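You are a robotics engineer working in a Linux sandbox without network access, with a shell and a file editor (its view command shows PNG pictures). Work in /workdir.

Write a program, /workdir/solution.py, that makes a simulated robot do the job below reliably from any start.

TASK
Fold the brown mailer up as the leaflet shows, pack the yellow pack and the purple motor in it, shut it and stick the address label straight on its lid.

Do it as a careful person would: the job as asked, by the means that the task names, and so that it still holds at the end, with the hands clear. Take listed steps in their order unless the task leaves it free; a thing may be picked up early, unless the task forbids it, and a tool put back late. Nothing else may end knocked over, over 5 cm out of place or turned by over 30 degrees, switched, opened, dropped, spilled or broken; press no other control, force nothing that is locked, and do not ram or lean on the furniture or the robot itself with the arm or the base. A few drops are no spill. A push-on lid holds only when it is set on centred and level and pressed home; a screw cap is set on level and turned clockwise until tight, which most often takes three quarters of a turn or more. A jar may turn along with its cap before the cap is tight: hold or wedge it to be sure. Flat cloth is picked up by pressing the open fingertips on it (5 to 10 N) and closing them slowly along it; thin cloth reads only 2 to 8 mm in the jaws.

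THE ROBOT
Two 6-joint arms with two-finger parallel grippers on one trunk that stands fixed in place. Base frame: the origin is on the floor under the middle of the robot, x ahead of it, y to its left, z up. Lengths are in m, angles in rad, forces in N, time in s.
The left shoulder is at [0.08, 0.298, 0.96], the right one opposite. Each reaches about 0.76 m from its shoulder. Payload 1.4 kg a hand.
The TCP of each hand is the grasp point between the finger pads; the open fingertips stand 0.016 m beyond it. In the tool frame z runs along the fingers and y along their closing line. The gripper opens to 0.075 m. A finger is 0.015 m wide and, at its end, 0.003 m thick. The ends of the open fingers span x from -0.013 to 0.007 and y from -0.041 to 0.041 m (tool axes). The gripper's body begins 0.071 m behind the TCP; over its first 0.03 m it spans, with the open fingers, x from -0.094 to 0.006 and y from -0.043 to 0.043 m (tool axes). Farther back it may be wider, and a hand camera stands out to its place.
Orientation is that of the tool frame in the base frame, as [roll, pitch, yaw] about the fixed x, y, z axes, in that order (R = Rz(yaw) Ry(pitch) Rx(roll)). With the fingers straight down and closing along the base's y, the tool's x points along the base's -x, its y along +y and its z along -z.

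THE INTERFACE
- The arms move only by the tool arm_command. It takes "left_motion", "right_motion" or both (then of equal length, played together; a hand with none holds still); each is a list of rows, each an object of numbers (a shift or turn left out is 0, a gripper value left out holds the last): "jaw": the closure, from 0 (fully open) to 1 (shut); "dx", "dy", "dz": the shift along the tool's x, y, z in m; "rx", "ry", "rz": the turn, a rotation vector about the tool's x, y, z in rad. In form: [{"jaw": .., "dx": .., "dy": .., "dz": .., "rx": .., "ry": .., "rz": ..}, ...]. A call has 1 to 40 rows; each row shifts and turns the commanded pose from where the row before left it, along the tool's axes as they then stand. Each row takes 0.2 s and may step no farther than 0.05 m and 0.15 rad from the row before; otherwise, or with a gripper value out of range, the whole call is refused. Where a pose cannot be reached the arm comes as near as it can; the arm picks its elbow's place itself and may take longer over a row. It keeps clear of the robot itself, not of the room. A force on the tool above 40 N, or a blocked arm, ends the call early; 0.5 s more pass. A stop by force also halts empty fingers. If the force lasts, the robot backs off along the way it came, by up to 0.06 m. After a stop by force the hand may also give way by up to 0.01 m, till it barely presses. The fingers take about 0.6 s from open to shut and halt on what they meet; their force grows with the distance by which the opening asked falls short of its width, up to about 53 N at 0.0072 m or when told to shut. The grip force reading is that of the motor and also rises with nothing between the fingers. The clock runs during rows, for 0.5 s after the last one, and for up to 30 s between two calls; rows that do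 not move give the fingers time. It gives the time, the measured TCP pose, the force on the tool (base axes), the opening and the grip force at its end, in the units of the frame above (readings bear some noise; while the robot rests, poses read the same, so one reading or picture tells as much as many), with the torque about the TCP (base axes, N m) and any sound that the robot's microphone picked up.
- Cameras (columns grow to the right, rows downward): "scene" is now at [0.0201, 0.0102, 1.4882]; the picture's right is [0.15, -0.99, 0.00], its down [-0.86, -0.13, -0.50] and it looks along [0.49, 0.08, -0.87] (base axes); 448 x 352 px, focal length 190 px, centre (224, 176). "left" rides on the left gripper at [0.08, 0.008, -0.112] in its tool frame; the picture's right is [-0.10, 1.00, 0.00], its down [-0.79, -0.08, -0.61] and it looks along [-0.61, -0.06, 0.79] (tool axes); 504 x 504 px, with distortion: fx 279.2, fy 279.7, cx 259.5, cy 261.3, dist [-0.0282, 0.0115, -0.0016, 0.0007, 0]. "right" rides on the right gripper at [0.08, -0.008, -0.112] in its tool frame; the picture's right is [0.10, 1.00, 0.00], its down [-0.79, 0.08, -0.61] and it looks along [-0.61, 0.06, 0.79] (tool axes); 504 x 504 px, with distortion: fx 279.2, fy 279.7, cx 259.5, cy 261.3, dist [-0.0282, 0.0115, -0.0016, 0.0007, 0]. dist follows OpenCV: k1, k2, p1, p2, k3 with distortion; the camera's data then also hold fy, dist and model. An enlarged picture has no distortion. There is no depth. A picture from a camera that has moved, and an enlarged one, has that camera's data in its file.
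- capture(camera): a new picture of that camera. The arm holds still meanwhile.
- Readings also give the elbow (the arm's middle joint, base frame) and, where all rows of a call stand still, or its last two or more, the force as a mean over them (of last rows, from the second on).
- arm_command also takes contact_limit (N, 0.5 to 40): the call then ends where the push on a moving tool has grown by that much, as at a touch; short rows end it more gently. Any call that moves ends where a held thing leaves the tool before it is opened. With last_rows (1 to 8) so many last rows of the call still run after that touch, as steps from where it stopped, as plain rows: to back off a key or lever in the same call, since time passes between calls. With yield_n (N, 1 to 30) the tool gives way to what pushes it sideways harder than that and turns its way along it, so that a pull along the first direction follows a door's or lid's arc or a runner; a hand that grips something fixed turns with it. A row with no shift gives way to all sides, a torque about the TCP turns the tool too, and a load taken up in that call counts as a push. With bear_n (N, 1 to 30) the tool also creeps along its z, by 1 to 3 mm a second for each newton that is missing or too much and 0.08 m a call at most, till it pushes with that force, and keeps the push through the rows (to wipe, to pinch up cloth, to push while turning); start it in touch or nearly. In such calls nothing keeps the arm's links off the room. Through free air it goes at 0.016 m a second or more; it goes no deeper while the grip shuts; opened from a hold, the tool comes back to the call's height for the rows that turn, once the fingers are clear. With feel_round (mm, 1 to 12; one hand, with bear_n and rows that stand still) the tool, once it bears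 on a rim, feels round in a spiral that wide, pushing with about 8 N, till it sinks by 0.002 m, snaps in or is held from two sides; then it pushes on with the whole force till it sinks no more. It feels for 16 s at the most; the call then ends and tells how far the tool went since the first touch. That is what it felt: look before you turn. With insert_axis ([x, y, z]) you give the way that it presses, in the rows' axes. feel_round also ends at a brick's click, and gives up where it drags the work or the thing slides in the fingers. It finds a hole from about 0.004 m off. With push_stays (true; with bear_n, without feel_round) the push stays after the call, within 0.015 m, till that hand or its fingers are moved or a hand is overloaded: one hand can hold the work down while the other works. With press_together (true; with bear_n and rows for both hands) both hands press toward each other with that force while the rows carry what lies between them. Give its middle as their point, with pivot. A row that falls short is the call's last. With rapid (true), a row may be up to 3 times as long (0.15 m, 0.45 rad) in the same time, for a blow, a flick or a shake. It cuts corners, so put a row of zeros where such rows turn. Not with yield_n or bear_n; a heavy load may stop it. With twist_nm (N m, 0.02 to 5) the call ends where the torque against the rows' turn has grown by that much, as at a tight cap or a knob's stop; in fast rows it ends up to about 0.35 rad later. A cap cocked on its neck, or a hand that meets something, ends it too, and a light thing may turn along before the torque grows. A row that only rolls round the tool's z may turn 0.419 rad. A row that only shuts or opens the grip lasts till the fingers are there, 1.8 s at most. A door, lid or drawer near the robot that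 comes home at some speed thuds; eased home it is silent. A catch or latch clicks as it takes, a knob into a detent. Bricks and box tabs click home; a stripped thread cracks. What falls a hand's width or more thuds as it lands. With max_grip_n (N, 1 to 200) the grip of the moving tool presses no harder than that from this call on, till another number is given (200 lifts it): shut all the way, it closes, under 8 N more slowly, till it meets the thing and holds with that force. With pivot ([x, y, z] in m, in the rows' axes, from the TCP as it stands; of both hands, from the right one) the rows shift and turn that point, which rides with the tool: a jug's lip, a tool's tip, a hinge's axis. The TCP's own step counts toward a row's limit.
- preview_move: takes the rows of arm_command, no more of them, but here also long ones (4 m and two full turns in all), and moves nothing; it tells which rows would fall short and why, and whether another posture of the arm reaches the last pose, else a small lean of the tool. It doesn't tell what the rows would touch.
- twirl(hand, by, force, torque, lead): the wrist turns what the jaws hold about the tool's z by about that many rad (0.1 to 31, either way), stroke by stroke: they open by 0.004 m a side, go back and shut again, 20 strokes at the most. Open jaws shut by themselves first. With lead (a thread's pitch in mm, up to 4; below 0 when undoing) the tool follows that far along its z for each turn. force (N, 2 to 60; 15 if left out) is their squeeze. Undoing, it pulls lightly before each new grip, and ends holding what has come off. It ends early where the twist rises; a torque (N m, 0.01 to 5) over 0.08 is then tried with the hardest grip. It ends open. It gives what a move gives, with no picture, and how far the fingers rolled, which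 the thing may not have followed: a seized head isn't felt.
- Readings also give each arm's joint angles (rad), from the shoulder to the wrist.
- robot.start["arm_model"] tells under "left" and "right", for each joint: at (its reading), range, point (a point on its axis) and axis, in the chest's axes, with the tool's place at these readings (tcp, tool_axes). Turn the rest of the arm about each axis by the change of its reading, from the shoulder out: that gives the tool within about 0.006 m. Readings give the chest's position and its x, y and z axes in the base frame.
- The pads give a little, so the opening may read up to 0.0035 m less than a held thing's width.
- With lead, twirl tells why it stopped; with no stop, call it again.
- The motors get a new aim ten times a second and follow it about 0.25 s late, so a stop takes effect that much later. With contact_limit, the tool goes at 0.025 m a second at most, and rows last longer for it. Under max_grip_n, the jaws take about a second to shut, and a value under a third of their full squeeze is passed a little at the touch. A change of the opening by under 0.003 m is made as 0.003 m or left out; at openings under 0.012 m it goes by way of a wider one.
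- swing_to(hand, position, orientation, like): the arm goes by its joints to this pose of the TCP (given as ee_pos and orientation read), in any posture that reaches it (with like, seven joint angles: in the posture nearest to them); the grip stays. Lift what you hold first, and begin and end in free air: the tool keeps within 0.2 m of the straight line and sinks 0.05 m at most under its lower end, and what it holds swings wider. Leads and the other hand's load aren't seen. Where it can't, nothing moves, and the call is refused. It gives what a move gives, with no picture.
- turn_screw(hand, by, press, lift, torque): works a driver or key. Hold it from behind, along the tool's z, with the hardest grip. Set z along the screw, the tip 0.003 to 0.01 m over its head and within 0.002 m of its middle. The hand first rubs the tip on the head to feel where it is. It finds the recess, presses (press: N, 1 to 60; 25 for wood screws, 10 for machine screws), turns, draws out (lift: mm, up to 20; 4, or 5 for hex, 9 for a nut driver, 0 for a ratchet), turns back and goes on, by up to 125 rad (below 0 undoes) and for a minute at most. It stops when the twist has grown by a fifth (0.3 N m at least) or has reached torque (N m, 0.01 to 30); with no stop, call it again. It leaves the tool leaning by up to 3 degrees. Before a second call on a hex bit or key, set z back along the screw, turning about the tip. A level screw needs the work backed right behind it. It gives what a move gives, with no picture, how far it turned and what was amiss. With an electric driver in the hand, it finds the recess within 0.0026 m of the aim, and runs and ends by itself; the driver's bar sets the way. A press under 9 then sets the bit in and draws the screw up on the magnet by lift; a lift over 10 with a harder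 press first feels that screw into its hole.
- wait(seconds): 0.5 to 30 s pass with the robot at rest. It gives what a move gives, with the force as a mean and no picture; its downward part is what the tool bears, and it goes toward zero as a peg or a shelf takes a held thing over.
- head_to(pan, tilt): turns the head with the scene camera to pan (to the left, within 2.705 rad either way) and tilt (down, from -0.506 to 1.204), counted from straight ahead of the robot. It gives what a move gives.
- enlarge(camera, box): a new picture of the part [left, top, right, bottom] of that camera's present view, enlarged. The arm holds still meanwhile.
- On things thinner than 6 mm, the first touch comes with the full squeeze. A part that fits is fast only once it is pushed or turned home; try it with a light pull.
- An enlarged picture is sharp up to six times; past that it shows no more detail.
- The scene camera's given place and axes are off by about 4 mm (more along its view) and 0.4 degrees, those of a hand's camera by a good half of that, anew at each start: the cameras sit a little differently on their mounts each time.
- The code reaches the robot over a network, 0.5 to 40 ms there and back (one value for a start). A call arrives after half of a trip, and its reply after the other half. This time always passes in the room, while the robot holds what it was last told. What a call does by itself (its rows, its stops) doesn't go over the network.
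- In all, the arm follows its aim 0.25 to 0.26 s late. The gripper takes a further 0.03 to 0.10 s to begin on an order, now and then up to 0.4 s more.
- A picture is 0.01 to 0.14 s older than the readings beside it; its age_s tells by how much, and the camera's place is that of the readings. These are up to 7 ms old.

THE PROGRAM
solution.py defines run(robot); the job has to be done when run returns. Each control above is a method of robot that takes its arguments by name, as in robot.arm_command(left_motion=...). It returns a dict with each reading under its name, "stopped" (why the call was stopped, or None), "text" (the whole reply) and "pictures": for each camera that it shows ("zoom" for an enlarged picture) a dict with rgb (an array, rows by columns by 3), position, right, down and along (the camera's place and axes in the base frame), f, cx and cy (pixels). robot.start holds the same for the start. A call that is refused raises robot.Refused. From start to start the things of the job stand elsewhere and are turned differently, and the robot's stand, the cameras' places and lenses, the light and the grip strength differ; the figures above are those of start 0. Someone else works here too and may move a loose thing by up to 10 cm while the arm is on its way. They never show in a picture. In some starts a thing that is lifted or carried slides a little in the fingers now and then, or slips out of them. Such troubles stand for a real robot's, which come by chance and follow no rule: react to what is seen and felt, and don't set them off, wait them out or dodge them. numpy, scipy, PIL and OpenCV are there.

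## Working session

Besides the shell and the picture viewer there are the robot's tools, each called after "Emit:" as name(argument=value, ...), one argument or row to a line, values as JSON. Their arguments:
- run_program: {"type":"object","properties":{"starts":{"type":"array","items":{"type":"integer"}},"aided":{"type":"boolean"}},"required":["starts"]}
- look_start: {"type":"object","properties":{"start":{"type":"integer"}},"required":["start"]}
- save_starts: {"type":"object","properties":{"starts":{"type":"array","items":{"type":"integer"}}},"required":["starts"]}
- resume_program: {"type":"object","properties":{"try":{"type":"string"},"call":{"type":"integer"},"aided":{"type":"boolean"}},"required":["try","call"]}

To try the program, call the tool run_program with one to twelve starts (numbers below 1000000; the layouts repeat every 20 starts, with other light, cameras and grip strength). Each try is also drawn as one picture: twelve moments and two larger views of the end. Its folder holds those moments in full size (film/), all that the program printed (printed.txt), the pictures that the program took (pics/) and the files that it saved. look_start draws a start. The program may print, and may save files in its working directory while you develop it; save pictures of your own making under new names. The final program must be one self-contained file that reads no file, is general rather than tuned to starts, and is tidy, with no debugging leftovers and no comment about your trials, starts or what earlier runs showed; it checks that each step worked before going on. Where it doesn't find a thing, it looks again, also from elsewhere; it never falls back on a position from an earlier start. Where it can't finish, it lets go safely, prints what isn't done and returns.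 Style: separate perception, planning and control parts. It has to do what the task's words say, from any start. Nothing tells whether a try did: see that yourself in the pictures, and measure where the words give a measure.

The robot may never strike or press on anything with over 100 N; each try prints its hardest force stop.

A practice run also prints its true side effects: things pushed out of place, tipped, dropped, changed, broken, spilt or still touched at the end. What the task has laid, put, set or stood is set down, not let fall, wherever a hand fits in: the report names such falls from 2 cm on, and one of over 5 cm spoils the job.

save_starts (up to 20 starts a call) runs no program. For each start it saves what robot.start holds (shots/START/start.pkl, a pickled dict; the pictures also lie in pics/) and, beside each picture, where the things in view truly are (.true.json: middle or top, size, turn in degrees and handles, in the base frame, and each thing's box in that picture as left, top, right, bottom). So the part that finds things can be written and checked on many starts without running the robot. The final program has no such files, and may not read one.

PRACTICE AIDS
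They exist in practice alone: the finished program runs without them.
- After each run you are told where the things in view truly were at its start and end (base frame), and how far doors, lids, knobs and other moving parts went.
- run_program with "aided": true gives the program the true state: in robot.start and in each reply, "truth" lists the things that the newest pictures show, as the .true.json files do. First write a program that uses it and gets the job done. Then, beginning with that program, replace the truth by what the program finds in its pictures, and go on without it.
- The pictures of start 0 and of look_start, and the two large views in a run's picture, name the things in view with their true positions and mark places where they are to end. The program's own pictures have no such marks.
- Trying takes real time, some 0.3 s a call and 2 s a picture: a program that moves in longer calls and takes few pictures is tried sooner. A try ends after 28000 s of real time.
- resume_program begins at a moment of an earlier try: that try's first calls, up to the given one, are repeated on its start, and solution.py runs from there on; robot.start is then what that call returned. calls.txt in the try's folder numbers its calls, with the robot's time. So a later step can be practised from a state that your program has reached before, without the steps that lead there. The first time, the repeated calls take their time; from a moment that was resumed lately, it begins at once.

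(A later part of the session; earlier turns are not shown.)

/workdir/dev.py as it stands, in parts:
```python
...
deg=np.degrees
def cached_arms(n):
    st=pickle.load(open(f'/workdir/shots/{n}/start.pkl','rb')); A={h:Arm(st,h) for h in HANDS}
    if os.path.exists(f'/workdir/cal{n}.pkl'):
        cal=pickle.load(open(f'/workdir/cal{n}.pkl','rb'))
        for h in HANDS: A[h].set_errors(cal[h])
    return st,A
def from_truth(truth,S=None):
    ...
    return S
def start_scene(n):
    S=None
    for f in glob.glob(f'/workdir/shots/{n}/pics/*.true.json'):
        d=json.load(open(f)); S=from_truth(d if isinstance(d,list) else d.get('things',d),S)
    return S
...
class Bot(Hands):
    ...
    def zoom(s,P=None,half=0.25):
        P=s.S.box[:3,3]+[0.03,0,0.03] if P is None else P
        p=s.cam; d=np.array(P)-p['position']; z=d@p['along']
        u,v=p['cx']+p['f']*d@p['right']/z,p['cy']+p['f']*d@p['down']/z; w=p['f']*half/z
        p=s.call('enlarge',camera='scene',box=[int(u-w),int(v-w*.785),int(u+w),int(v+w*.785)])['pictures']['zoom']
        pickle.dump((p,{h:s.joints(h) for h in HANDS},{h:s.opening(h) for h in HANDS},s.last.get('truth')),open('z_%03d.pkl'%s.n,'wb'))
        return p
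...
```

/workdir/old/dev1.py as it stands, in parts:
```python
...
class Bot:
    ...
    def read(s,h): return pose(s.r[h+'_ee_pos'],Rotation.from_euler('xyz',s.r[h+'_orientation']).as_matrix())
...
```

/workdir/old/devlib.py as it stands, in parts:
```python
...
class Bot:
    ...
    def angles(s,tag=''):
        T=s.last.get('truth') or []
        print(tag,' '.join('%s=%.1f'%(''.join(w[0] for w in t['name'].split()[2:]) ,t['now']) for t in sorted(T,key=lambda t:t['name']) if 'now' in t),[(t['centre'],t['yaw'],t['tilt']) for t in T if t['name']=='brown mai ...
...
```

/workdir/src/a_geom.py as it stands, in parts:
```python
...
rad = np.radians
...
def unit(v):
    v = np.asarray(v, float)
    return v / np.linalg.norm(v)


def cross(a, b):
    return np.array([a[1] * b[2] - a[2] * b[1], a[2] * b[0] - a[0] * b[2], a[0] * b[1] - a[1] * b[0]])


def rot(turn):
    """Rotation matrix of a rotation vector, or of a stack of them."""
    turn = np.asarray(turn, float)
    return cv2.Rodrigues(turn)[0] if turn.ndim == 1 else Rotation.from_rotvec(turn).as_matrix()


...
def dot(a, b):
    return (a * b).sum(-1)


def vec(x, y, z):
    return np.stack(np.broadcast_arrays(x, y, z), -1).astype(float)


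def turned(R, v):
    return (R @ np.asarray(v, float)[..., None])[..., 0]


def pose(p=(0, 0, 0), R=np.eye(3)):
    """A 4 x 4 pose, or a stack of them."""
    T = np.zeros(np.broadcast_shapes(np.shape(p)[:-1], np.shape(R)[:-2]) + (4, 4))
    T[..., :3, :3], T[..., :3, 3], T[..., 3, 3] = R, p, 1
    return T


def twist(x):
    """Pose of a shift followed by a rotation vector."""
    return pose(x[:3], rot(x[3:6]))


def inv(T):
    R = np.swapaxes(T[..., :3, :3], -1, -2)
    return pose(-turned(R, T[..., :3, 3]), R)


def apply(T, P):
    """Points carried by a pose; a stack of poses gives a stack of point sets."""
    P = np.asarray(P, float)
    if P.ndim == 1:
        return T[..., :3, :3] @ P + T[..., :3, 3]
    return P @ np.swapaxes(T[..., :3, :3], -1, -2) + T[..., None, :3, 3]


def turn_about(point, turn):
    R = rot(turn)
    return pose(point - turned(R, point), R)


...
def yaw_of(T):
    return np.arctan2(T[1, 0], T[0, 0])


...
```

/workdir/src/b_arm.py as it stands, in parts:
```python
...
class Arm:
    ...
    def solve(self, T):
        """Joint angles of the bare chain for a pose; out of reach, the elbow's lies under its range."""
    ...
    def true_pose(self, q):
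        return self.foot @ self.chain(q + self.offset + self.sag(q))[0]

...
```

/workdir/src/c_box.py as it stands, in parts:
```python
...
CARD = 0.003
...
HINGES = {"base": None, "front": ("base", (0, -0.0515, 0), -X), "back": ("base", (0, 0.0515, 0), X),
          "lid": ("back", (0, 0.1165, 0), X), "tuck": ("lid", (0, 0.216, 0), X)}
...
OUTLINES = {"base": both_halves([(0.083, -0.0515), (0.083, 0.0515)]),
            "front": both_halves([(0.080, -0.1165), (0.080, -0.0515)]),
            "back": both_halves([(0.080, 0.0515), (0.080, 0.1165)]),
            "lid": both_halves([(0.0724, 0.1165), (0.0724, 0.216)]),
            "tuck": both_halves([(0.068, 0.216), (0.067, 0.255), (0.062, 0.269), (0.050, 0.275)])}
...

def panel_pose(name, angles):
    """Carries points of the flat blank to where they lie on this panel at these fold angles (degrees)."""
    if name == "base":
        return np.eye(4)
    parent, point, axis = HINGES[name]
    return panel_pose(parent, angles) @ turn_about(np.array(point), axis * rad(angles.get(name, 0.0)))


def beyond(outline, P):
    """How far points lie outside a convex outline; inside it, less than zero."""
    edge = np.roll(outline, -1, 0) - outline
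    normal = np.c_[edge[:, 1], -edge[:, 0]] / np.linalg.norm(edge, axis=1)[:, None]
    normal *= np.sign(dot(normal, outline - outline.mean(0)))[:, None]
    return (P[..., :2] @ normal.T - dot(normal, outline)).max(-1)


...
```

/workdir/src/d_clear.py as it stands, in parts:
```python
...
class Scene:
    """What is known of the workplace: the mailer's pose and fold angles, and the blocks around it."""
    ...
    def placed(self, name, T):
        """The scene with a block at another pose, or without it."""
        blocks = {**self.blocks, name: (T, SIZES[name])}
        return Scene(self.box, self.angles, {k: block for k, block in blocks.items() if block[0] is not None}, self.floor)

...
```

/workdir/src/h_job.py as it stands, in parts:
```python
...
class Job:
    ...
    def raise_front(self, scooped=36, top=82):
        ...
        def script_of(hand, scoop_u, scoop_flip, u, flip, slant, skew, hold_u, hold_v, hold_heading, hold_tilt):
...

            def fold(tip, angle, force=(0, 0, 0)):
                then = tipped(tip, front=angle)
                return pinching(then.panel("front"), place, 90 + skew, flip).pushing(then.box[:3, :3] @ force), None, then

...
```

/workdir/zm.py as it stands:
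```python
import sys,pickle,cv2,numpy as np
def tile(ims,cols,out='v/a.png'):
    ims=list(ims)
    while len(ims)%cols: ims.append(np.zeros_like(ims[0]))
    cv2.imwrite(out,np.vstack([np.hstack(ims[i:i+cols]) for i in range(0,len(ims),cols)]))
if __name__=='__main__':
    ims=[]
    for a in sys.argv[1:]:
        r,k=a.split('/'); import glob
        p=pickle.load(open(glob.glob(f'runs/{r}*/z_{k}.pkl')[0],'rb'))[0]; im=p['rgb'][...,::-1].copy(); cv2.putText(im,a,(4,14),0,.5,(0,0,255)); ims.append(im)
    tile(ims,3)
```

View /workdir/v/a.png

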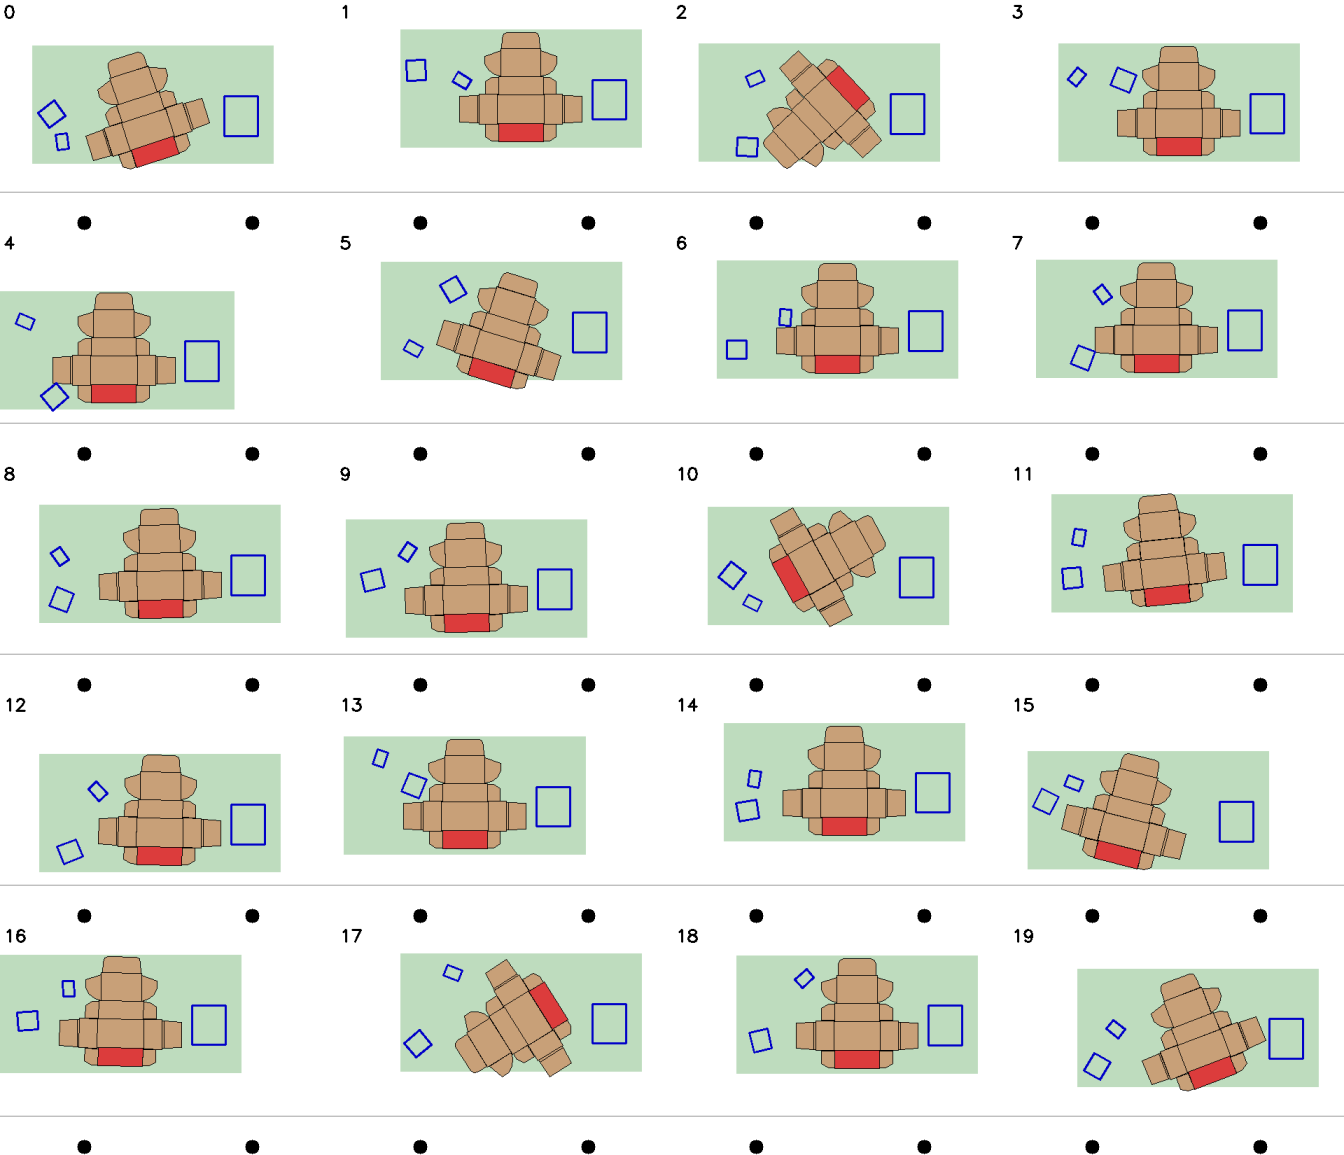

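```bash
cd /workdir && cp -r src src_v1 && cd src && mv h_job.py i_steps.py && mv f_ctrl.py h_ctrl.py && mv e_plan.py f_plan.py && mv d_clear.py e_clear.py && python3 - <<'E'
import re
s=open('a_geom.py').read()
s=s.replace("return pose(x[:3], rot(x[3:6]))","return pose(x[..., :3], rot(x[..., 3:6]))")
open('a_geom.py','w').write(s)
s=open('c_box.py').read()
s=s.replace('''    parent, point, axis = HINGES[name]
    return panel_pose(parent, angles) @ turn_about(np.array(point), axis * rad(angles.get(name, 0.0)))
''','''    return panel_pose(HINGES[name][0], angles) @ fold(name, angles[name])
''').replace('''def panel_pose(''','''def fold(name, angle):
    _, point, axis = HINGES[name]
    return turn_about(np.array(point), np.multiply.outer(rad(angle), axis))


def panel_pose(''')
open('c_box.py','w').write(s)
s=open('i_steps.py').read()
s=s.replace("def fold(tip, angle","def bending(tip, angle").replace("fold(14","bending(14").replace("*fold(","*bending(")
open('i_steps.py','w').write(s)
E
grep -n "fold(" i_steps.py
cat > d_see.py <<'E'


# ======================================================================================
# Perception: pictures
# ======================================================================================
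class View:
    """A picture, the pose of its camera, and maps of what its pixels look like."""

    def __init__(self, picture):
        turn = np.column_stack([picture[axis] for axis in ("right", "down", "along")])
        self.T = pose(picture["position"], Rotation.from_matrix(turn).as_matrix())
        self.focal = np.array([picture["f"], picture.get("fy", picture["f"])])
        self.centre, self.distortion = np.array([picture["cx"], picture["cy"]]) - 0.5, picture.get("dist")
        self.rgb = cv2.GaussianBlur(picture["rgb"].astype(np.float32), (0, 0), 0.6)
        self.size = np.array(self.rgb.shape[1::-1])
        r, g, b = cv2.split(self.rgb)
        self.light = np.log(r + 15)
        self.yellow = (b < 0.42 * r - 8) & (g > 0.55 * r)
        self.purple = (b > 1.3 * g + 8) & (r > 1.1 * g)
        self.card = np.clip(8 * (2 * r - g - b) / (r + g + b + 30), -1, 1) * ~(self.yellow | self.purple)   # -1 on the board

    def pixels(self, P):
        P = apply(inv(self.T), P)
        x, y = np.moveaxis(P[..., :2] / np.maximum(P[..., 2:], 0.01), -1, 0)
        if self.distortion is not None:
            k1, k2, p1, p2, _ = self.distortion
            r = np.minimum(x * x + y * y, 4)
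            gain = 1 + k1 * r + k2 * r * r + 2 * (p1 * y + p2 * x)
            x, y = x * gain + p2 * r, y * gain + p1 * r
        return np.stack([x, y], -1) * self.focal + self.centre

    def shows(self, pixels, margin=3):
        return ((pixels > margin) & (pixels < self.size - 1 - margin)).all(-1)

    def on_level(self, pixels, z):
        """Where the rays of these pixels meet a level plane."""
        ray = turned(self.T[:3, :3], vec(*np.moveaxis((pixels - self.centre) / self.focal, -1, 0), 1))
        return self.T[:3, 3] + ray * (z - self.T[2, 3]) / ray[..., 2:]

    def mask(self, polygons):
        """The pixels that convex polygons cover."""
        mask = np.zeros(self.size[::-1], np.uint8)
        for corners in polygons:
            cv2.fillConvexPoly(mask, cv2.convexHull(np.int32(np.clip(corners, -3000, 3000) * 8)), 1, cv2.LINE_8, 3)
        return mask


def sample(image, pixels):
    flat = np.float32(pixels).reshape(-1, pixels.shape[-2], 2)
    return cv2.remap(image, flat, None, cv2.INTER_LINEAR, borderMode=cv2.BORDER_REPLICATE).reshape(pixels.shape[:-1])


# ======================================================================================
# Perception: the mailer's pose and fold angles
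# ======================================================================================
FOLDS = list(HINGES)[1:]


def edge_samples(gap=0.008):
    """Points along the panels' edges: their panel, place and outward way, and whether the card is cut or creased there."""
    found = []
    for k, name in enumerate(HINGES):
        outline = OUTLINES[name]
        for a, b in zip(outline, np.roll(outline, -1, 0)):
            count, out = int(np.linalg.norm(b - a) / gap), unit([b[1] - a[1], a[0] - b[0]])
            for p in a + np.outer((np.arange(count) + 0.5) / max(count, 1), b - a):
                cut = all(beyond(OUTLINES[other], p) > 0.002 for other in HINGES if other != name)
                found.append((k, [*p, 0], [*out * np.sign(out @ (p - outline.mean(0))), 0], cut))
    return map(np.array, zip(*found))


EDGE_PANEL, EDGE_POINT, EDGE_OUT, EDGE_CUT = edge_samples()


class Outline:
    """How a view would show the mailer, for a stack of poses and of fold angles."""

    def __init__(self, view, box, angles):
        self.view, poses = view, {"base": box}
        for name, angle in zip(FOLDS, angles.T):
            poses[name] = poses[HINGES[name][0]] @ fold(name, angle)
        self.poses = list(poses.values())

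    def _carried(self, shift):
        P = EDGE_POINT + shift
        return np.concatenate([apply(T, P[EDGE_PANEL == k]) for k, T in enumerate(self.poses)], 1)

    def trace(self):
        """Of each edge point: its pixel, the outward way there, half the width of the card's rim, and whether it shows."""
        view, P = self.view, self._carried(0)
        self.middle = view.pixels(P)
        along, out, up = (view.pixels(self._carried(shift * CARD / 2)) - self.middle for shift in (np.cross(Z, EDGE_OUT), EDGE_OUT, Z))
        across = along[..., ::-1] * (1, -1) / (np.linalg.norm(along, axis=-1, keepdims=True) + 1e-9)
        self.out = across * np.sign(dot(across, out))[..., None]
        self.length, self.shown = np.linalg.norm(along, axis=-1) * 0.016 / CARD, view.shows(self.middle)
        near = np.zeros(P.shape[:2])
        for k, (name, T) in enumerate(zip(HINGES, self.poses)):
            into = inv(T)
            eye, Q = apply(into, view.T[:3, 3])[:, None], apply(into, P)
            near[:, EDGE_PANEL == k] = np.sign(eye[..., 2])
            behind = np.nonzero((Q[..., 2] * np.sign(eye[..., 2]) < -0.001) & self.shown)
            eye, Q = eye[behind[0], 0], Q[behind]
            self.shown[behind] = beyond(OUTLINES[name], Q + (eye - Q) * Q[:, 2:] / (Q - eye)[:, 2:]) > 0.001
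        self.face = near * dot(up, self.out)
        return self

    def evidence(self, offset=0.0):
        """How much the picture looks like the card's edge at an offset from each point: against the board, and at all."""
        def fall(image, at, span):
            ends = [sample(image, self.middle + (offset + at + step)[..., None] * self.out) for step in (-span, span)]
            return ends[0] - ends[1], np.minimum(ends[0], -ends[1])

        view, rim = self.view, np.abs(self.face)
        on_board = np.clip(2 * fall(view.card, rim, 3)[1], 0, 1) * np.maximum(fall(view.card, rim, 1.2)[0], 0) / 2
        down, up = fall(view.light, self.face, 1.2)[0], -fall(view.light, rim, 1.2)[0]
        step = np.maximum(np.maximum(down, 0) + np.maximum(up, 0) - 0.04, 0)
        return on_board * self.shown, step / (step + 0.2) * self.shown

    def covered(self):
        """For each candidate: the card's pixels that it covers, less the board's."""
        corners = [self.view.pixels(apply(T, np.array([(*p, z) for p in OUTLINES[name] for z in (-CARD / 2, CARD / 2)])))
                   for name, T in zip(HINGES, self.poses)]
        masks = (self.view.mask(polygons) for polygons in zip(*corners))
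        return np.array([cv2.mean(self.view.card, mask)[0] * cv2.countNonZero(mask) for mask in masks])

    def score(self):
        on_board, at_all = self.trace().evidence()
        return self.covered() + 3 * dot(self.length, 0.5 * on_board + np.where(EDGE_CUT, at_all - 0.35 * self.shown, 0.3 * at_all))


def fit_edges(view, placed, spread, reaches):
    """Values, each about as small as its spread, at which the edges of the placed mailer meet those in the picture.

    Also gives how far, in pixels, each edge point that shows against the board is left off."""
    x, steps = np.zeros(len(spread)), np.vstack([0 * spread, np.diag(spread * 1e-3)])
    for reach in reaches:
        outline, offsets = Outline(view, *placed(x[None])).trace(), np.arange(-reach, reach + 0.1, 0.5)[:, None]
        on_board, at_all = outline.evidence(offsets)
        strength = on_board + 0.5 * at_all * EDGE_CUT * (reach < 6)
        peak = np.clip((strength * np.exp(-0.7 * (offsets / reach) ** 2)).argmax(0), 1, len(offsets) - 2)
        every = np.arange(len(peak))
        a, b, c = (strength[peak + k, every] for k in (-1, 0, 1))
        off = offsets[peak, 0] + 0.25 * (c - a) / (2 * b - a - c + 1e-6) * (b >= np.maximum(a, c))
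        trust = np.where((b > 0.2) & (b >= np.maximum(a, c)), b * b, 0)
        moved = view.pixels(Outline(view, *placed(x + steps))._carried(0))
        slope, change = dot(moved[1:] - moved[0], outline.out).T * 1e3, np.zeros(len(x))
        for scale in (1, 0.5, 0.25, 0.25):
            weight = trust / (1 + ((off - slope @ change) / (scale * reach)) ** 2) / (0.6 * reach) ** 2
            change = np.linalg.solve(slope.T * weight @ slope + np.eye(len(x)), slope.T * weight @ off - x / spread)
        x = x + change * spread
    return x, np.where((on_board[peak, every] > 0.3) & (trust > 0), off - slope @ change, np.nan)
E
cd .. && cat > vt.py <<'E'
exec(open('/workdir/dev.py').read())
from zm import tile
def draw(view,box,angles,k=2,res=None):
    o=Outline(view,box[None],np.array([[angles.get(n,0) for n in FOLDS]],float)).trace(); im=cv2.resize(np.uint8(view.rgb[...,::-1]),None,fx=k,fy=k,interpolation=cv2.INTER_CUBIC)
    for i in np.flatnonzero(o.shown[0]):
        p=(o.middle[0,i]+abs(o.face[0,i])*o.out[0,i]+.5)*k-.5; cv2.circle(im,tuple(np.int32(p*16).tolist()),16,(255,0,255) if EDGE_CUT[i] else (255,255,0),-1,cv2.LINE_AA,4)
    return im
def zp(a):
    r,k=a.split('/'); return pickle.load(open(glob.glob(f'/workdir/runs/{r}*/z_{k}.pkl')[0],'rb'))
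E
cat > /tmp/a.py <<'E'
exec(open('/workdir/vt.py').read())
print(len(EDGE_CUT),EDGE_CUT.sum())
R=[]
for a in ['047/002','046/002','059_start3/008']:
    p,q,o,truth=zp(a); S=from_truth(truth,start_scene(3)); v=View(p)
    t=time.time(); x,r=fit_edges(v,lambda x:(S.box@twist(x),np.zeros((len(x),16))),np.r_[[.01]*3,.02,.02,.05],(16,8,4,2,2)); print(time.time()-t,x[:3]*1e3,deg(x[3:]),np.isfinite(r).sum(),np.nanmedian(abs(r)),np.nanmedian(r))
    R.append(r)
r=np.nanmean(R,0)
for k,n in enumerate(HINGES):
    m=(EDGE_PANEL==k)&np.isfinite(r); print(n,' '.join('%.1f'%a for a in r[m]))
cv2.imwrite('v/a.png',draw(v,S.box@twist(x),{}))
E
python3 /tmp/a.py 2>&1 | grep -v Warn
```

```text
  r=np.nanmean(R,0)
629 182
0.03287482261657715 [-7.7823 -0.9653  1.3685] [-0.2634  0.0017  0.1732] 123 0.13337270729861256 0.014181072671034928
0.03357386589050293 [-7.7823 -0.9653  1.3685] [-0.2634  0.0017  0.1732] 123 0.13337270729861256 0.014181072671034928
0.03220868110656738 [-7.5604  0.0271  1.7367] [2.4204 0.229  0.2468] 94 0.1485614735691765 0.04527031191054817
base 
front -0.1 0.1 -0.0 -0.2 -0.0 0.1 0.2 -0.5 0.2 0.2 -0.1 -0.0 -0.1 -0.1 0.4 -0.0 0.0
back 
lid 
tuck 0.1 0.5 0.6 0.6 0.2 -0.2 -0.2 -0.3 -0.3 -0.3 -0.3 -0.1 -0.6 -0.3 -0.3 -0.4 -0.1 0.2 0.6 0.5 0.2 0.1 -0.2
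front_earL 0.1 0.2 0.1 0.1 -0.4 -0.1 -0.1 0.4
back_earL -0.0 0.1 0.1 0.1 -0.5 0.0
outerL -0.6 0.1 0.0 0.0 0.0 0.2
topL 
innerL 0.3 0.4 0.5 -0.1 0.0 0.1 -0.4 0.2 0.1 -0.0 -0.4 -0.0 -0.2 -0.1 0.1 0.1 0.2 0.0 -0.0
wingL -0.2 -0.3 -0.6 0.3 -0.1 0.1 0.0 0.1 0.0 -0.1 -0.4 0.4 0.4 -0.1 -0.1
front_earR 0.2 0.1 0.2 0.7 -0.3 -0.4 -0.4 0.0
back_earR -0.0 -0.0 0.2 -0.0 0.1 -0.1 -0.3 -0.4 -0.4 0.6
outerR -0.5 0.5 0.3 0.5 0.2 0.0 0.1
topR 
innerR 0.2 -0.2 -0.4 0.5 -0.1 0.3 0.1 -0.1 0.1 -0.1 -0.0 -0.1 -0.2 -0.2 -0.3 0.1 -0.0 0.1 -0.0 0.1 -0.2 -0.0
wingR 0.5 0.1 -0.8 -0.4 0.2 0.1 0.1 0.2 -0.1 0.1 -0.0 0.2 0.1 0.3 0.6
```

View /workdir/v/a.png

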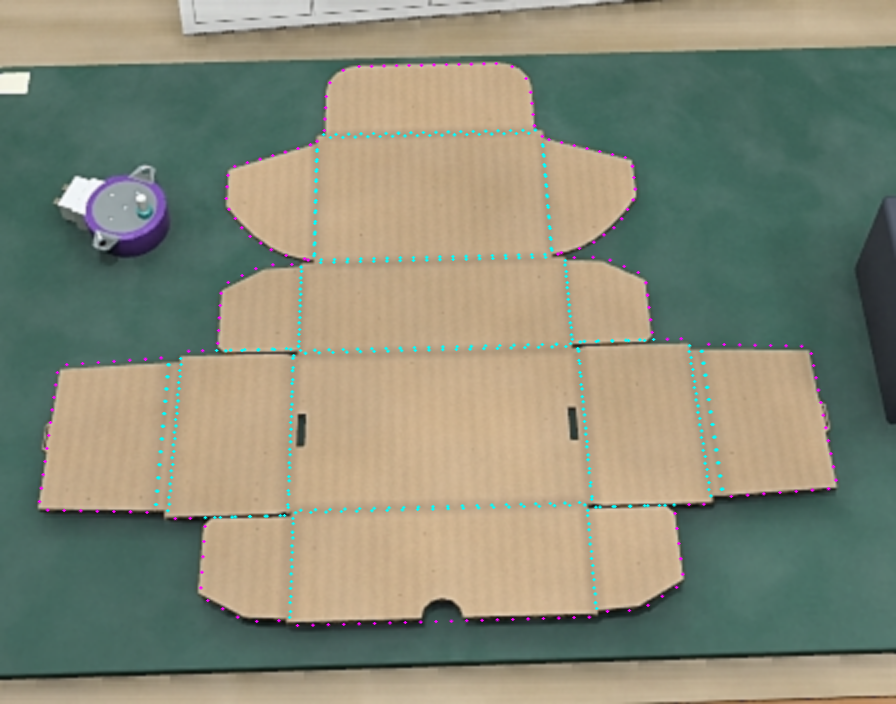

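```bash
cd /workdir && sed -i 's/beyond(OUTLINES\[other\], p) > 0.002/beyond(OUTLINES[other], p) > 0.001/' src/d_see.py && cat >> src/d_see.py <<'E'


# The mailer's state: the place of its back crease (x, y), its yaw, how far its base is tipped, and its fold angles.
STATE = ["x", "y", "yaw", "tip"] + FOLDS
SIDE_SHAPES = [(0, 0, 0), (25, 0, 5), (45, 10, 10), (48, 35, 20), (51, 52, 62), (70, 60, 70), (90, 70, 108), (90, 90, 90)]


def state_of(scene):
    tip = np.degrees(np.arcsin(-scene.box[2, 1]))
    return np.r_[apply(scene.box, BACK_CREASE)[:2], np.degrees(yaw_of(scene.box)), tip, [scene.angles[name] for name in FOLDS]]


def mailer_at(states, floor):
    x, y, yaw, tip = states.T[:4]
    return pose(vec(x, y, floor), rot(vec(0, 0, rad(yaw))) @ rot(vec(-rad(tip), 0, 0))) @ pose(-BACK_CREASE), states[:, 4:]


def follow_mailer(view, scene, unsure):
    """The scene as the picture shows it. What is named as unsure is searched for over its whole range."""
    expected = state_of(scene)
    state, usual = expected.copy(), np.r_[0.02, 0.02, 10, 5, [15] * len(FOLDS)]

    def try_out(names, values, score=Outline.score):
        states = np.tile(state, (len(values) + 1, 1))
        states[1:, [STATE.index(name) for name in names]] = np.reshape(values, (len(values), -1))
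        surprise = 25 * np.log1p(((states - expected) / usual) ** 2).sum(1)
        state[:] = states[np.argmax(score(Outline(view, *mailer_at(states, scene.floor))) - surprise)]

    def vary(steps, count, score=Outline.score):
        now = state[[STATE.index(name) for name in steps]]
        try_out(steps, now + np.outer(np.arange(-count, count + 1), list(steps.values())), score)

    def refine(reaches):
        spread = np.r_[0.005, 0.005, 3, 3 if state[3] > 0.5 else 0.01, [4] * len(FOLDS)]
        state[:] += fit_edges(view, lambda x: mailer_at(state + x, scene.floor), spread, reaches)[0]

    for size in (1, 0.4, 0.15) if "place" in unsure else (0.3, 0.15):
        for steps in 2 * ({"x": 0.02 * size}, {"y": 0.02 * size}, {"yaw": 7 * size}):
            vary(steps, 7, Outline.covered)
        if "tip" in unsure:
            try_out(("tip", "back"), [(tip, back) for back in range(0, 61, 3) for tip in (0, back)])
        for name in FOLDS:
            if name in unsure and "outer" in name:
                try_out([part + name[-1] for part in ("outer", "top", "inner")], SIDE_SHAPES)
            if name in unsure and name[:-1] in ("outer", "top", "inner"):
                vary({name: 5}, 5)
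            elif name in unsure:
                try_out([name], np.arange(-20, 135, 3.0 if name in ("back", "lid") else 5.0) + 10 * size)
        refine((5, 3))
    refine((3, 2, 2))
    box, angles = mailer_at(state[None], scene.floor)
    return scene.but(box[0], **dict(zip(FOLDS, angles[0])))
E
cat > /tmp/b.py <<'E'
exec(open('/workdir/vt.py').read())
import sys
p,q,o,truth=zp('047/002'); S0=from_truth(truth,start_scene(3)); v=View(p)
x,r=fit_edges(v,lambda x:(S0.box@twist(x),np.zeros((len(x),16))),np.r_[[.01]*3,.02,.02,.05],(16,8,4,2,2)); FIX=S0.box@inv(S0.box@twist(x))
board=np.array([[.49,-.01,.749]])+np.array([[-.205,-.425,0],[.205,-.425,0],[.205,.425,0],[-.205,.425,0]])
rng=np.random.default_rng(0); E=[]; ims=[]; T=[]; seen=set()
for f in sorted(glob.glob('runs/*start3/z_*.pkl'))[20:]:
    p,q,o,truth=pickle.load(open(f,'rb')); S=from_truth(truth,start_scene(3)); key=tuple(np.round(state_of(S),2))
    A=cached_arms(3)[1]
    if key in seen or min(abs(A[h].true_pose(q[h])[1,3]-S.box[1,3]) for h in HANDS)<0.25: continue
    seen.add(key); tag=f[5:8]+'/'+f[-7:-4]
    if len(sys.argv)>1 and tag not in sys.argv[1:]: continue
    v=View(p); v.T=FIX@v.T; v.card*=v.mask([v.pixels(board)])
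    un=list(rng.choice([n for n in FOLDS if n[:-1] not in('outer','top','inner')],1))
    G=S.but(S.box@twist(rng.normal(size=6)*[.008,.008,0,0,0,.06]),**{n:S.angles[n]+rng.normal()*(30 if n in un else 2) for n in FOLDS})
    t=time.time(); F=follow_mailer(v,G,un+['back']); T.append(time.time()-t); e=(state_of(F)-state_of(S))*np.r_[1e3,1e3,[1]*18]; E.append(e)
    bad=abs(e)>np.r_[2,2,1.2,2,4,2.5,4,7,[10]*12]
    if bad.any() or len(sys.argv)>1: print(tag,un[0],' '.join('%s %.0f%+.0f'%(n,a,b) for n,a,b,k in zip(STATE,state_of(S),e,bad) if k)); im=draw(v,F.box,F.angles,2); cv2.putText(im,tag,(5,25),0,1,(0,0,255),2); ims.append(cv2.resize(im,None,fx=.75,fy=.75,interpolation=cv2.INTER_AREA))
E=np.array(E); print(len(E),np.mean(T)); print(' '.join('%s %.1f/%.1f'%(n,a,b) for n,a,b in zip(STATE,np.median(E,0),np.percentile(abs(E),80,axis=0))))
tile(ims[:6],2)
E
python3 /tmp/b.py
```

```text
043/040 back_earR back_earR -0+16
046/034 front_earR lid 74-9
046/041 wingR wingR 0+12
047/025 wingL lid 0+4
047/071 wingR wingR 0+14
050/082 back_earR y -0-3 back 0+8 lid 63+5
053/087 front_earR back 0+4 lid 70-10
053/097 wingR y 0-3 back 0-8 lid 70+5 wingR 40-16
054/067 tuck back 61-14 lid 1+4 tuck 0+52
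054/087 back_earR back_earR 0+80
054/124 front_earR back 0-6
055/124 back front 81-4 back 0-5
055/133 lid back 0+24 lid 75-14
058/139 back_earR back_earR 0+82
059/030 back_earL lid 0+4
059/037 front_earL back 0+10
059/047 back_earL front 70-5 back 0+7 back_earL 0+28
059/057 wingL back 0+7 wingL -12+31
059/067 lid back 0+13 lid 96-7
059/077 back back 0-7
059/087 wingL back 0+10 wingL -8+28
060/047 wingR wingR 1+22
060/064 back back 0+4
060/081 lid lid 71-15
060/091 front back 0-3
060/140 wingL wingL 0+16
062/057 wingL back 0+6 wingL 0+17
062/075 front_earR back 0+7
062/093 wingR lid 68+4
062/113 back_earL back 0-4 lid 69+5 back_earL 0+85
062/153 wingR front 88-7 back 0+5 wingR -0+19
063/164 wingL wingL 0+10
063/172 front_earR y 0+2 back 0-4 lid 85+5 front_earR 93+60
063/191 back_earL y 0+2 back 0+6 back_earL 0+82
063/202 front_earL y 0+2
065/219 wingL back 0+5 wingL 0+11
066/149 wingR back 0+4 wingR -0+22
066/157 front_earR front 87-5 back 0+9 lid 85-5
066/192 front_earR back 0-3 lid 88+5 front_earR 89-13
066/204 tuck y 0-4 back 0+3 lid 88+4 tuck 0-11
066/216 wingR back 0+12 wingR -0+15
066/234 back y 0+2 back 0+11
066/252 front_earL front 89-6 back 0+3 front_earL 88-42
066/266 back y 0-2 back 0+24
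066/281 back_earR back 0-8 back_earR 0+92
068/149 back_earR back 0-5 lid 89+9 back_earR 0+83
068/156 lid back 0-18 lid 89+13
068/164 front_earR x 0-3 back 0+3
068/194 front y 0+2 back 0+3
068/201 back x 0-19 y 0+2 back 0-3
068/209 back y 0+3 back 0+13 lid 89-6
069/221 back y 0-2 back 0+5
069/233 lid y 0-3 back 0+19 lid 88-9
069/243 lid y 0-2 back 0+20 lid 88-12
069/253 back y 0-4 back 0+10
069/262 lid y 0-2 back 0+49 lid 89-24
069/279 back_earR y 0+2 back 0+91 back_earR 0+76
070/222 tuck y 0-4 back 0-3 lid 90+4
070/235 back_earL back 0+3 back_earL 0+82
070/245 back y 0+4 yaw -87+2 back 0+5
070/255 lid back 0+22 lid 88-11
070/264 front_earL back 0+13 front_earL -0+96
070/281 front_earL x 0-82 y 0-10 back 0+22 front_earL -0-14
070/285 front_earL x 0-8 yaw -86-2 front_earL -0+13
070/291 wingL x 0-9 yaw -86-2 back 91-3
071/274 back_earR y 0+4 back 0+12 back_earR 0+84
071/281 back_earL x 0+60 y 0+8 front 0+7 back 0+126 back_earL 0+106
071/306 tuck x 0-92 back 0+13 tuck 101-29
071/325 wingR back 0+91 wingR 96-85
071/327 front_earR x 0-24 y 0+7 yaw -86+3 front_earR 89-14
103 0.4152449635626043
x -0.1/0.6 y -0.1/2.2 yaw -0.1/0.5 tip -0.0/0.0 front -1.2/2.7 back 0.5/9.9 lid 0.6/4.3 tuck -0.6/2.9 front_earL 0.1/2.3 back_earL 0.1/2.8 outerL -0.0/1.9 topL -0.3/2.0 innerL -0.2/2.2 wingL -0.2/4.8 front_earR -0.5/1.8 back_earR 0.1/2.6 outerR 0.2/2.1 topR -0.4/2.3 innerR -0.1/2.6 wingR 0.7/4.3
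```

```bash
cd /workdir && python3 - <<'E'
exec(open('/workdir/vt.py').read())
for a in ['062/113','068/209','071/325','059_start3/067']:
    p,q,o,truth=zp(a); print(a,[(t['name'][13:],t.get('now')) for t in truth if 'mailer ' in t['name']])
print([t for t in truth if 'lid' in t['name']][0])
E
```

```text
062/113 [('inside', None), ('right inner wall', -0.0), ('left inner wall', 0.3), ('right wall top', -0.0), ('left wall top', -0.3), ('left front ear', 91.3), ('left outer wall', 0.4), ('right outer wall', 0.1), ('right front ear', 93.4), ('right lid wing', -0.5), ('left lid wing', 0.2)]
068/209 [('inside', None), ('left lid wing', 0.2), ('left wall top', 90.1), ('right lid wing', -0.5), ('right wall top', 90.4), ('left front ear', 89.4), ('right front ear', 89.4), ('left outer wall', 89.6), ('right outer wall', 89.6), ('left inner wall', 89.3), ('right inner wall', 89.0)]
071/325 [('inside', None), ('left wall top', 90.2), ('right wall top', 90.3), ('left outer wall', 89.6), ('left inner wall', 89.2), ('right outer wall', 89.6), ('left lid wing', 97.1), ('right inner wall', 89.1), ('right lid wing', 96.5), ('front wall', 89.2), ('tuck flap', 88.1)]
059_start3/067 [('inside', None), ('right inner wall', 0.0), ('left inner wall', 0.4), ('right wall top', 0.0), ('left wall top', 0.1), ('right lid wing', 7.2), ('left lid wing', -12.4), ('left front ear', 88.9), ('right front ear', 90.6), ('right outer wall', 0.4), ('left outer wall', 0.2)]
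{'name': 'brown mailer right lid wing', 'centre': [0.455, -0.108, 0.865], 'handles': [[0.45, -0.132, 0.874]], 'moves': 'turns', 'axis': [0.1, 0.0, -1.0], 'pivot': [0.458, -0.085, 0.864], 'now': 7.2, 'shut_open': [90.0, 0.0]}
```

```bash
cd /workdir && cat >> vt.py <<'E'
E
python3 - <<'E'
s=open('/workdir/dev.py').read()
s=s.replace('''def start_scene(n):''','''def true_state(truth):
    """state vector with nan for what the truth leaves out"""
    S=from_truth(truth,Scene(np.eye(4)*np.nan,dict.fromkeys(HINGES,np.nan),{},0.7505))
    w=[t for t in truth if 'lid wing' in t['name']]
    if w and np.isnan(S.angles['back']):
        B=inv(S.box); a=B[:3,:3]@w[0]['axis']*(1 if 'left' in w[0]['name'] else -1); p=apply(B,w[0]['pivot'])-BACK_CREASE-0.0497*unit(a); tot=deg(np.arctan2(a[2],a[1]))%360
        b=deg(np.arctan2(p[2],p[1])); tot-=360*(tot>300)
        if abs(b-tot)<4: p=apply(B,w[0]['pivot'])-BACK_CREASE; b=tot=deg(np.arctan2(p[2],p[1]))
        S.angles.update(back=b,lid=tot-b)
    return state_of(S)
def start_scene(n):''')
open('/workdir/dev.py','w').write(s)
s=open('/tmp/b.py').read()
s=s.replace("S=from_truth(truth,start_scene(3)); key=tuple(np.round(state_of(S),2))","""tr=true_state(truth); g=dict(zip(STATE,tr))
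    for n in FOLDS:
        if np.isnan(g[n]): g[n]=88 if 'ear' in n and (g['front_earR']>70 or g['outerR']>80) else 0
    b_,a_=mailer_at(np.array([list(g.values())]),.7505); S=Scene(b_[0],dict(zip(FOLDS,a_[0])),{},.7505); key=tuple(np.round(state_of(S),2))""").replace("e=(state_of(F)-state_of(S))","e=(state_of(F)-tr)").replace("np.median(E,0),np.percentile","np.nanmedian(E,0),np.nanpercentile").replace("[2,2,1.2,2,4,2.5,4,7,","[2,2,1.2,2,4,3.5,6,7,")
open('/tmp/b.py','w').write(s)
E
python3 /tmp/b.py
```

```text
043/040 back_earR back_earR -0+16
054/067 tuck back 61-14
055/124 back front 81-4
055/133 lid back 74+5 lid 0-10
059/047 back_earL front 70-5
059/067 lid back 89+4
060/081 lid back 71+9 lid 0-18
060/111 front_earR front_earR 90-13
063/202 front_earL front_earL 89-12
066/192 front_earR front_earR 89-10
066/252 front_earL front_earL 88-39
066/266 back back 89+11
068/156 lid back 88-22 lid 0+29
068/194 front front 89+37
068/209 back x 0+5 back 89+4
069/233 lid back 89+4 lid 0-7
069/243 lid back 89+4 lid 0-8
069/262 lid back 89+28 lid 0-25
069/279 back_earR x 0+3 back 89+4
070/245 back x 0+8 front 90+4 back 89+5
070/264 front_earL x 0-7
070/281 front_earL x 0+7 back 91+7
070/285 front_earL x 0-8 yaw -86-2
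070/291 wingL x 0-9 yaw -86-2
071/281 back_earL x 0+59 y 0+6 back 90+45
071/306 tuck x 0+61 y 0+3 back 90+46 tuck 101-25
071/327 front_earR x 0+3 back 90+4 front_earR 89+17
103 0.37249971361993583
x -0.0/0.6 y 0.0/0.7 yaw -0.1/0.4 tip -0.0/0.0 front -1.2/2.4 back -0.7/2.4 lid 2.0/3.6 tuck -0.9/2.3 front_earL 0.3/2.1 back_earL -0.1/1.8 outerL -0.2/0.6 topL -0.0/1.9 innerL -0.4/2.2 wingL 0.3/1.6 front_earR -0.6/2.0 back_earR -0.0/2.7 outerR 0.1/0.9 topR -0.3/2.2 innerR -0.1/2.3 wingR 0.4/1.7
```

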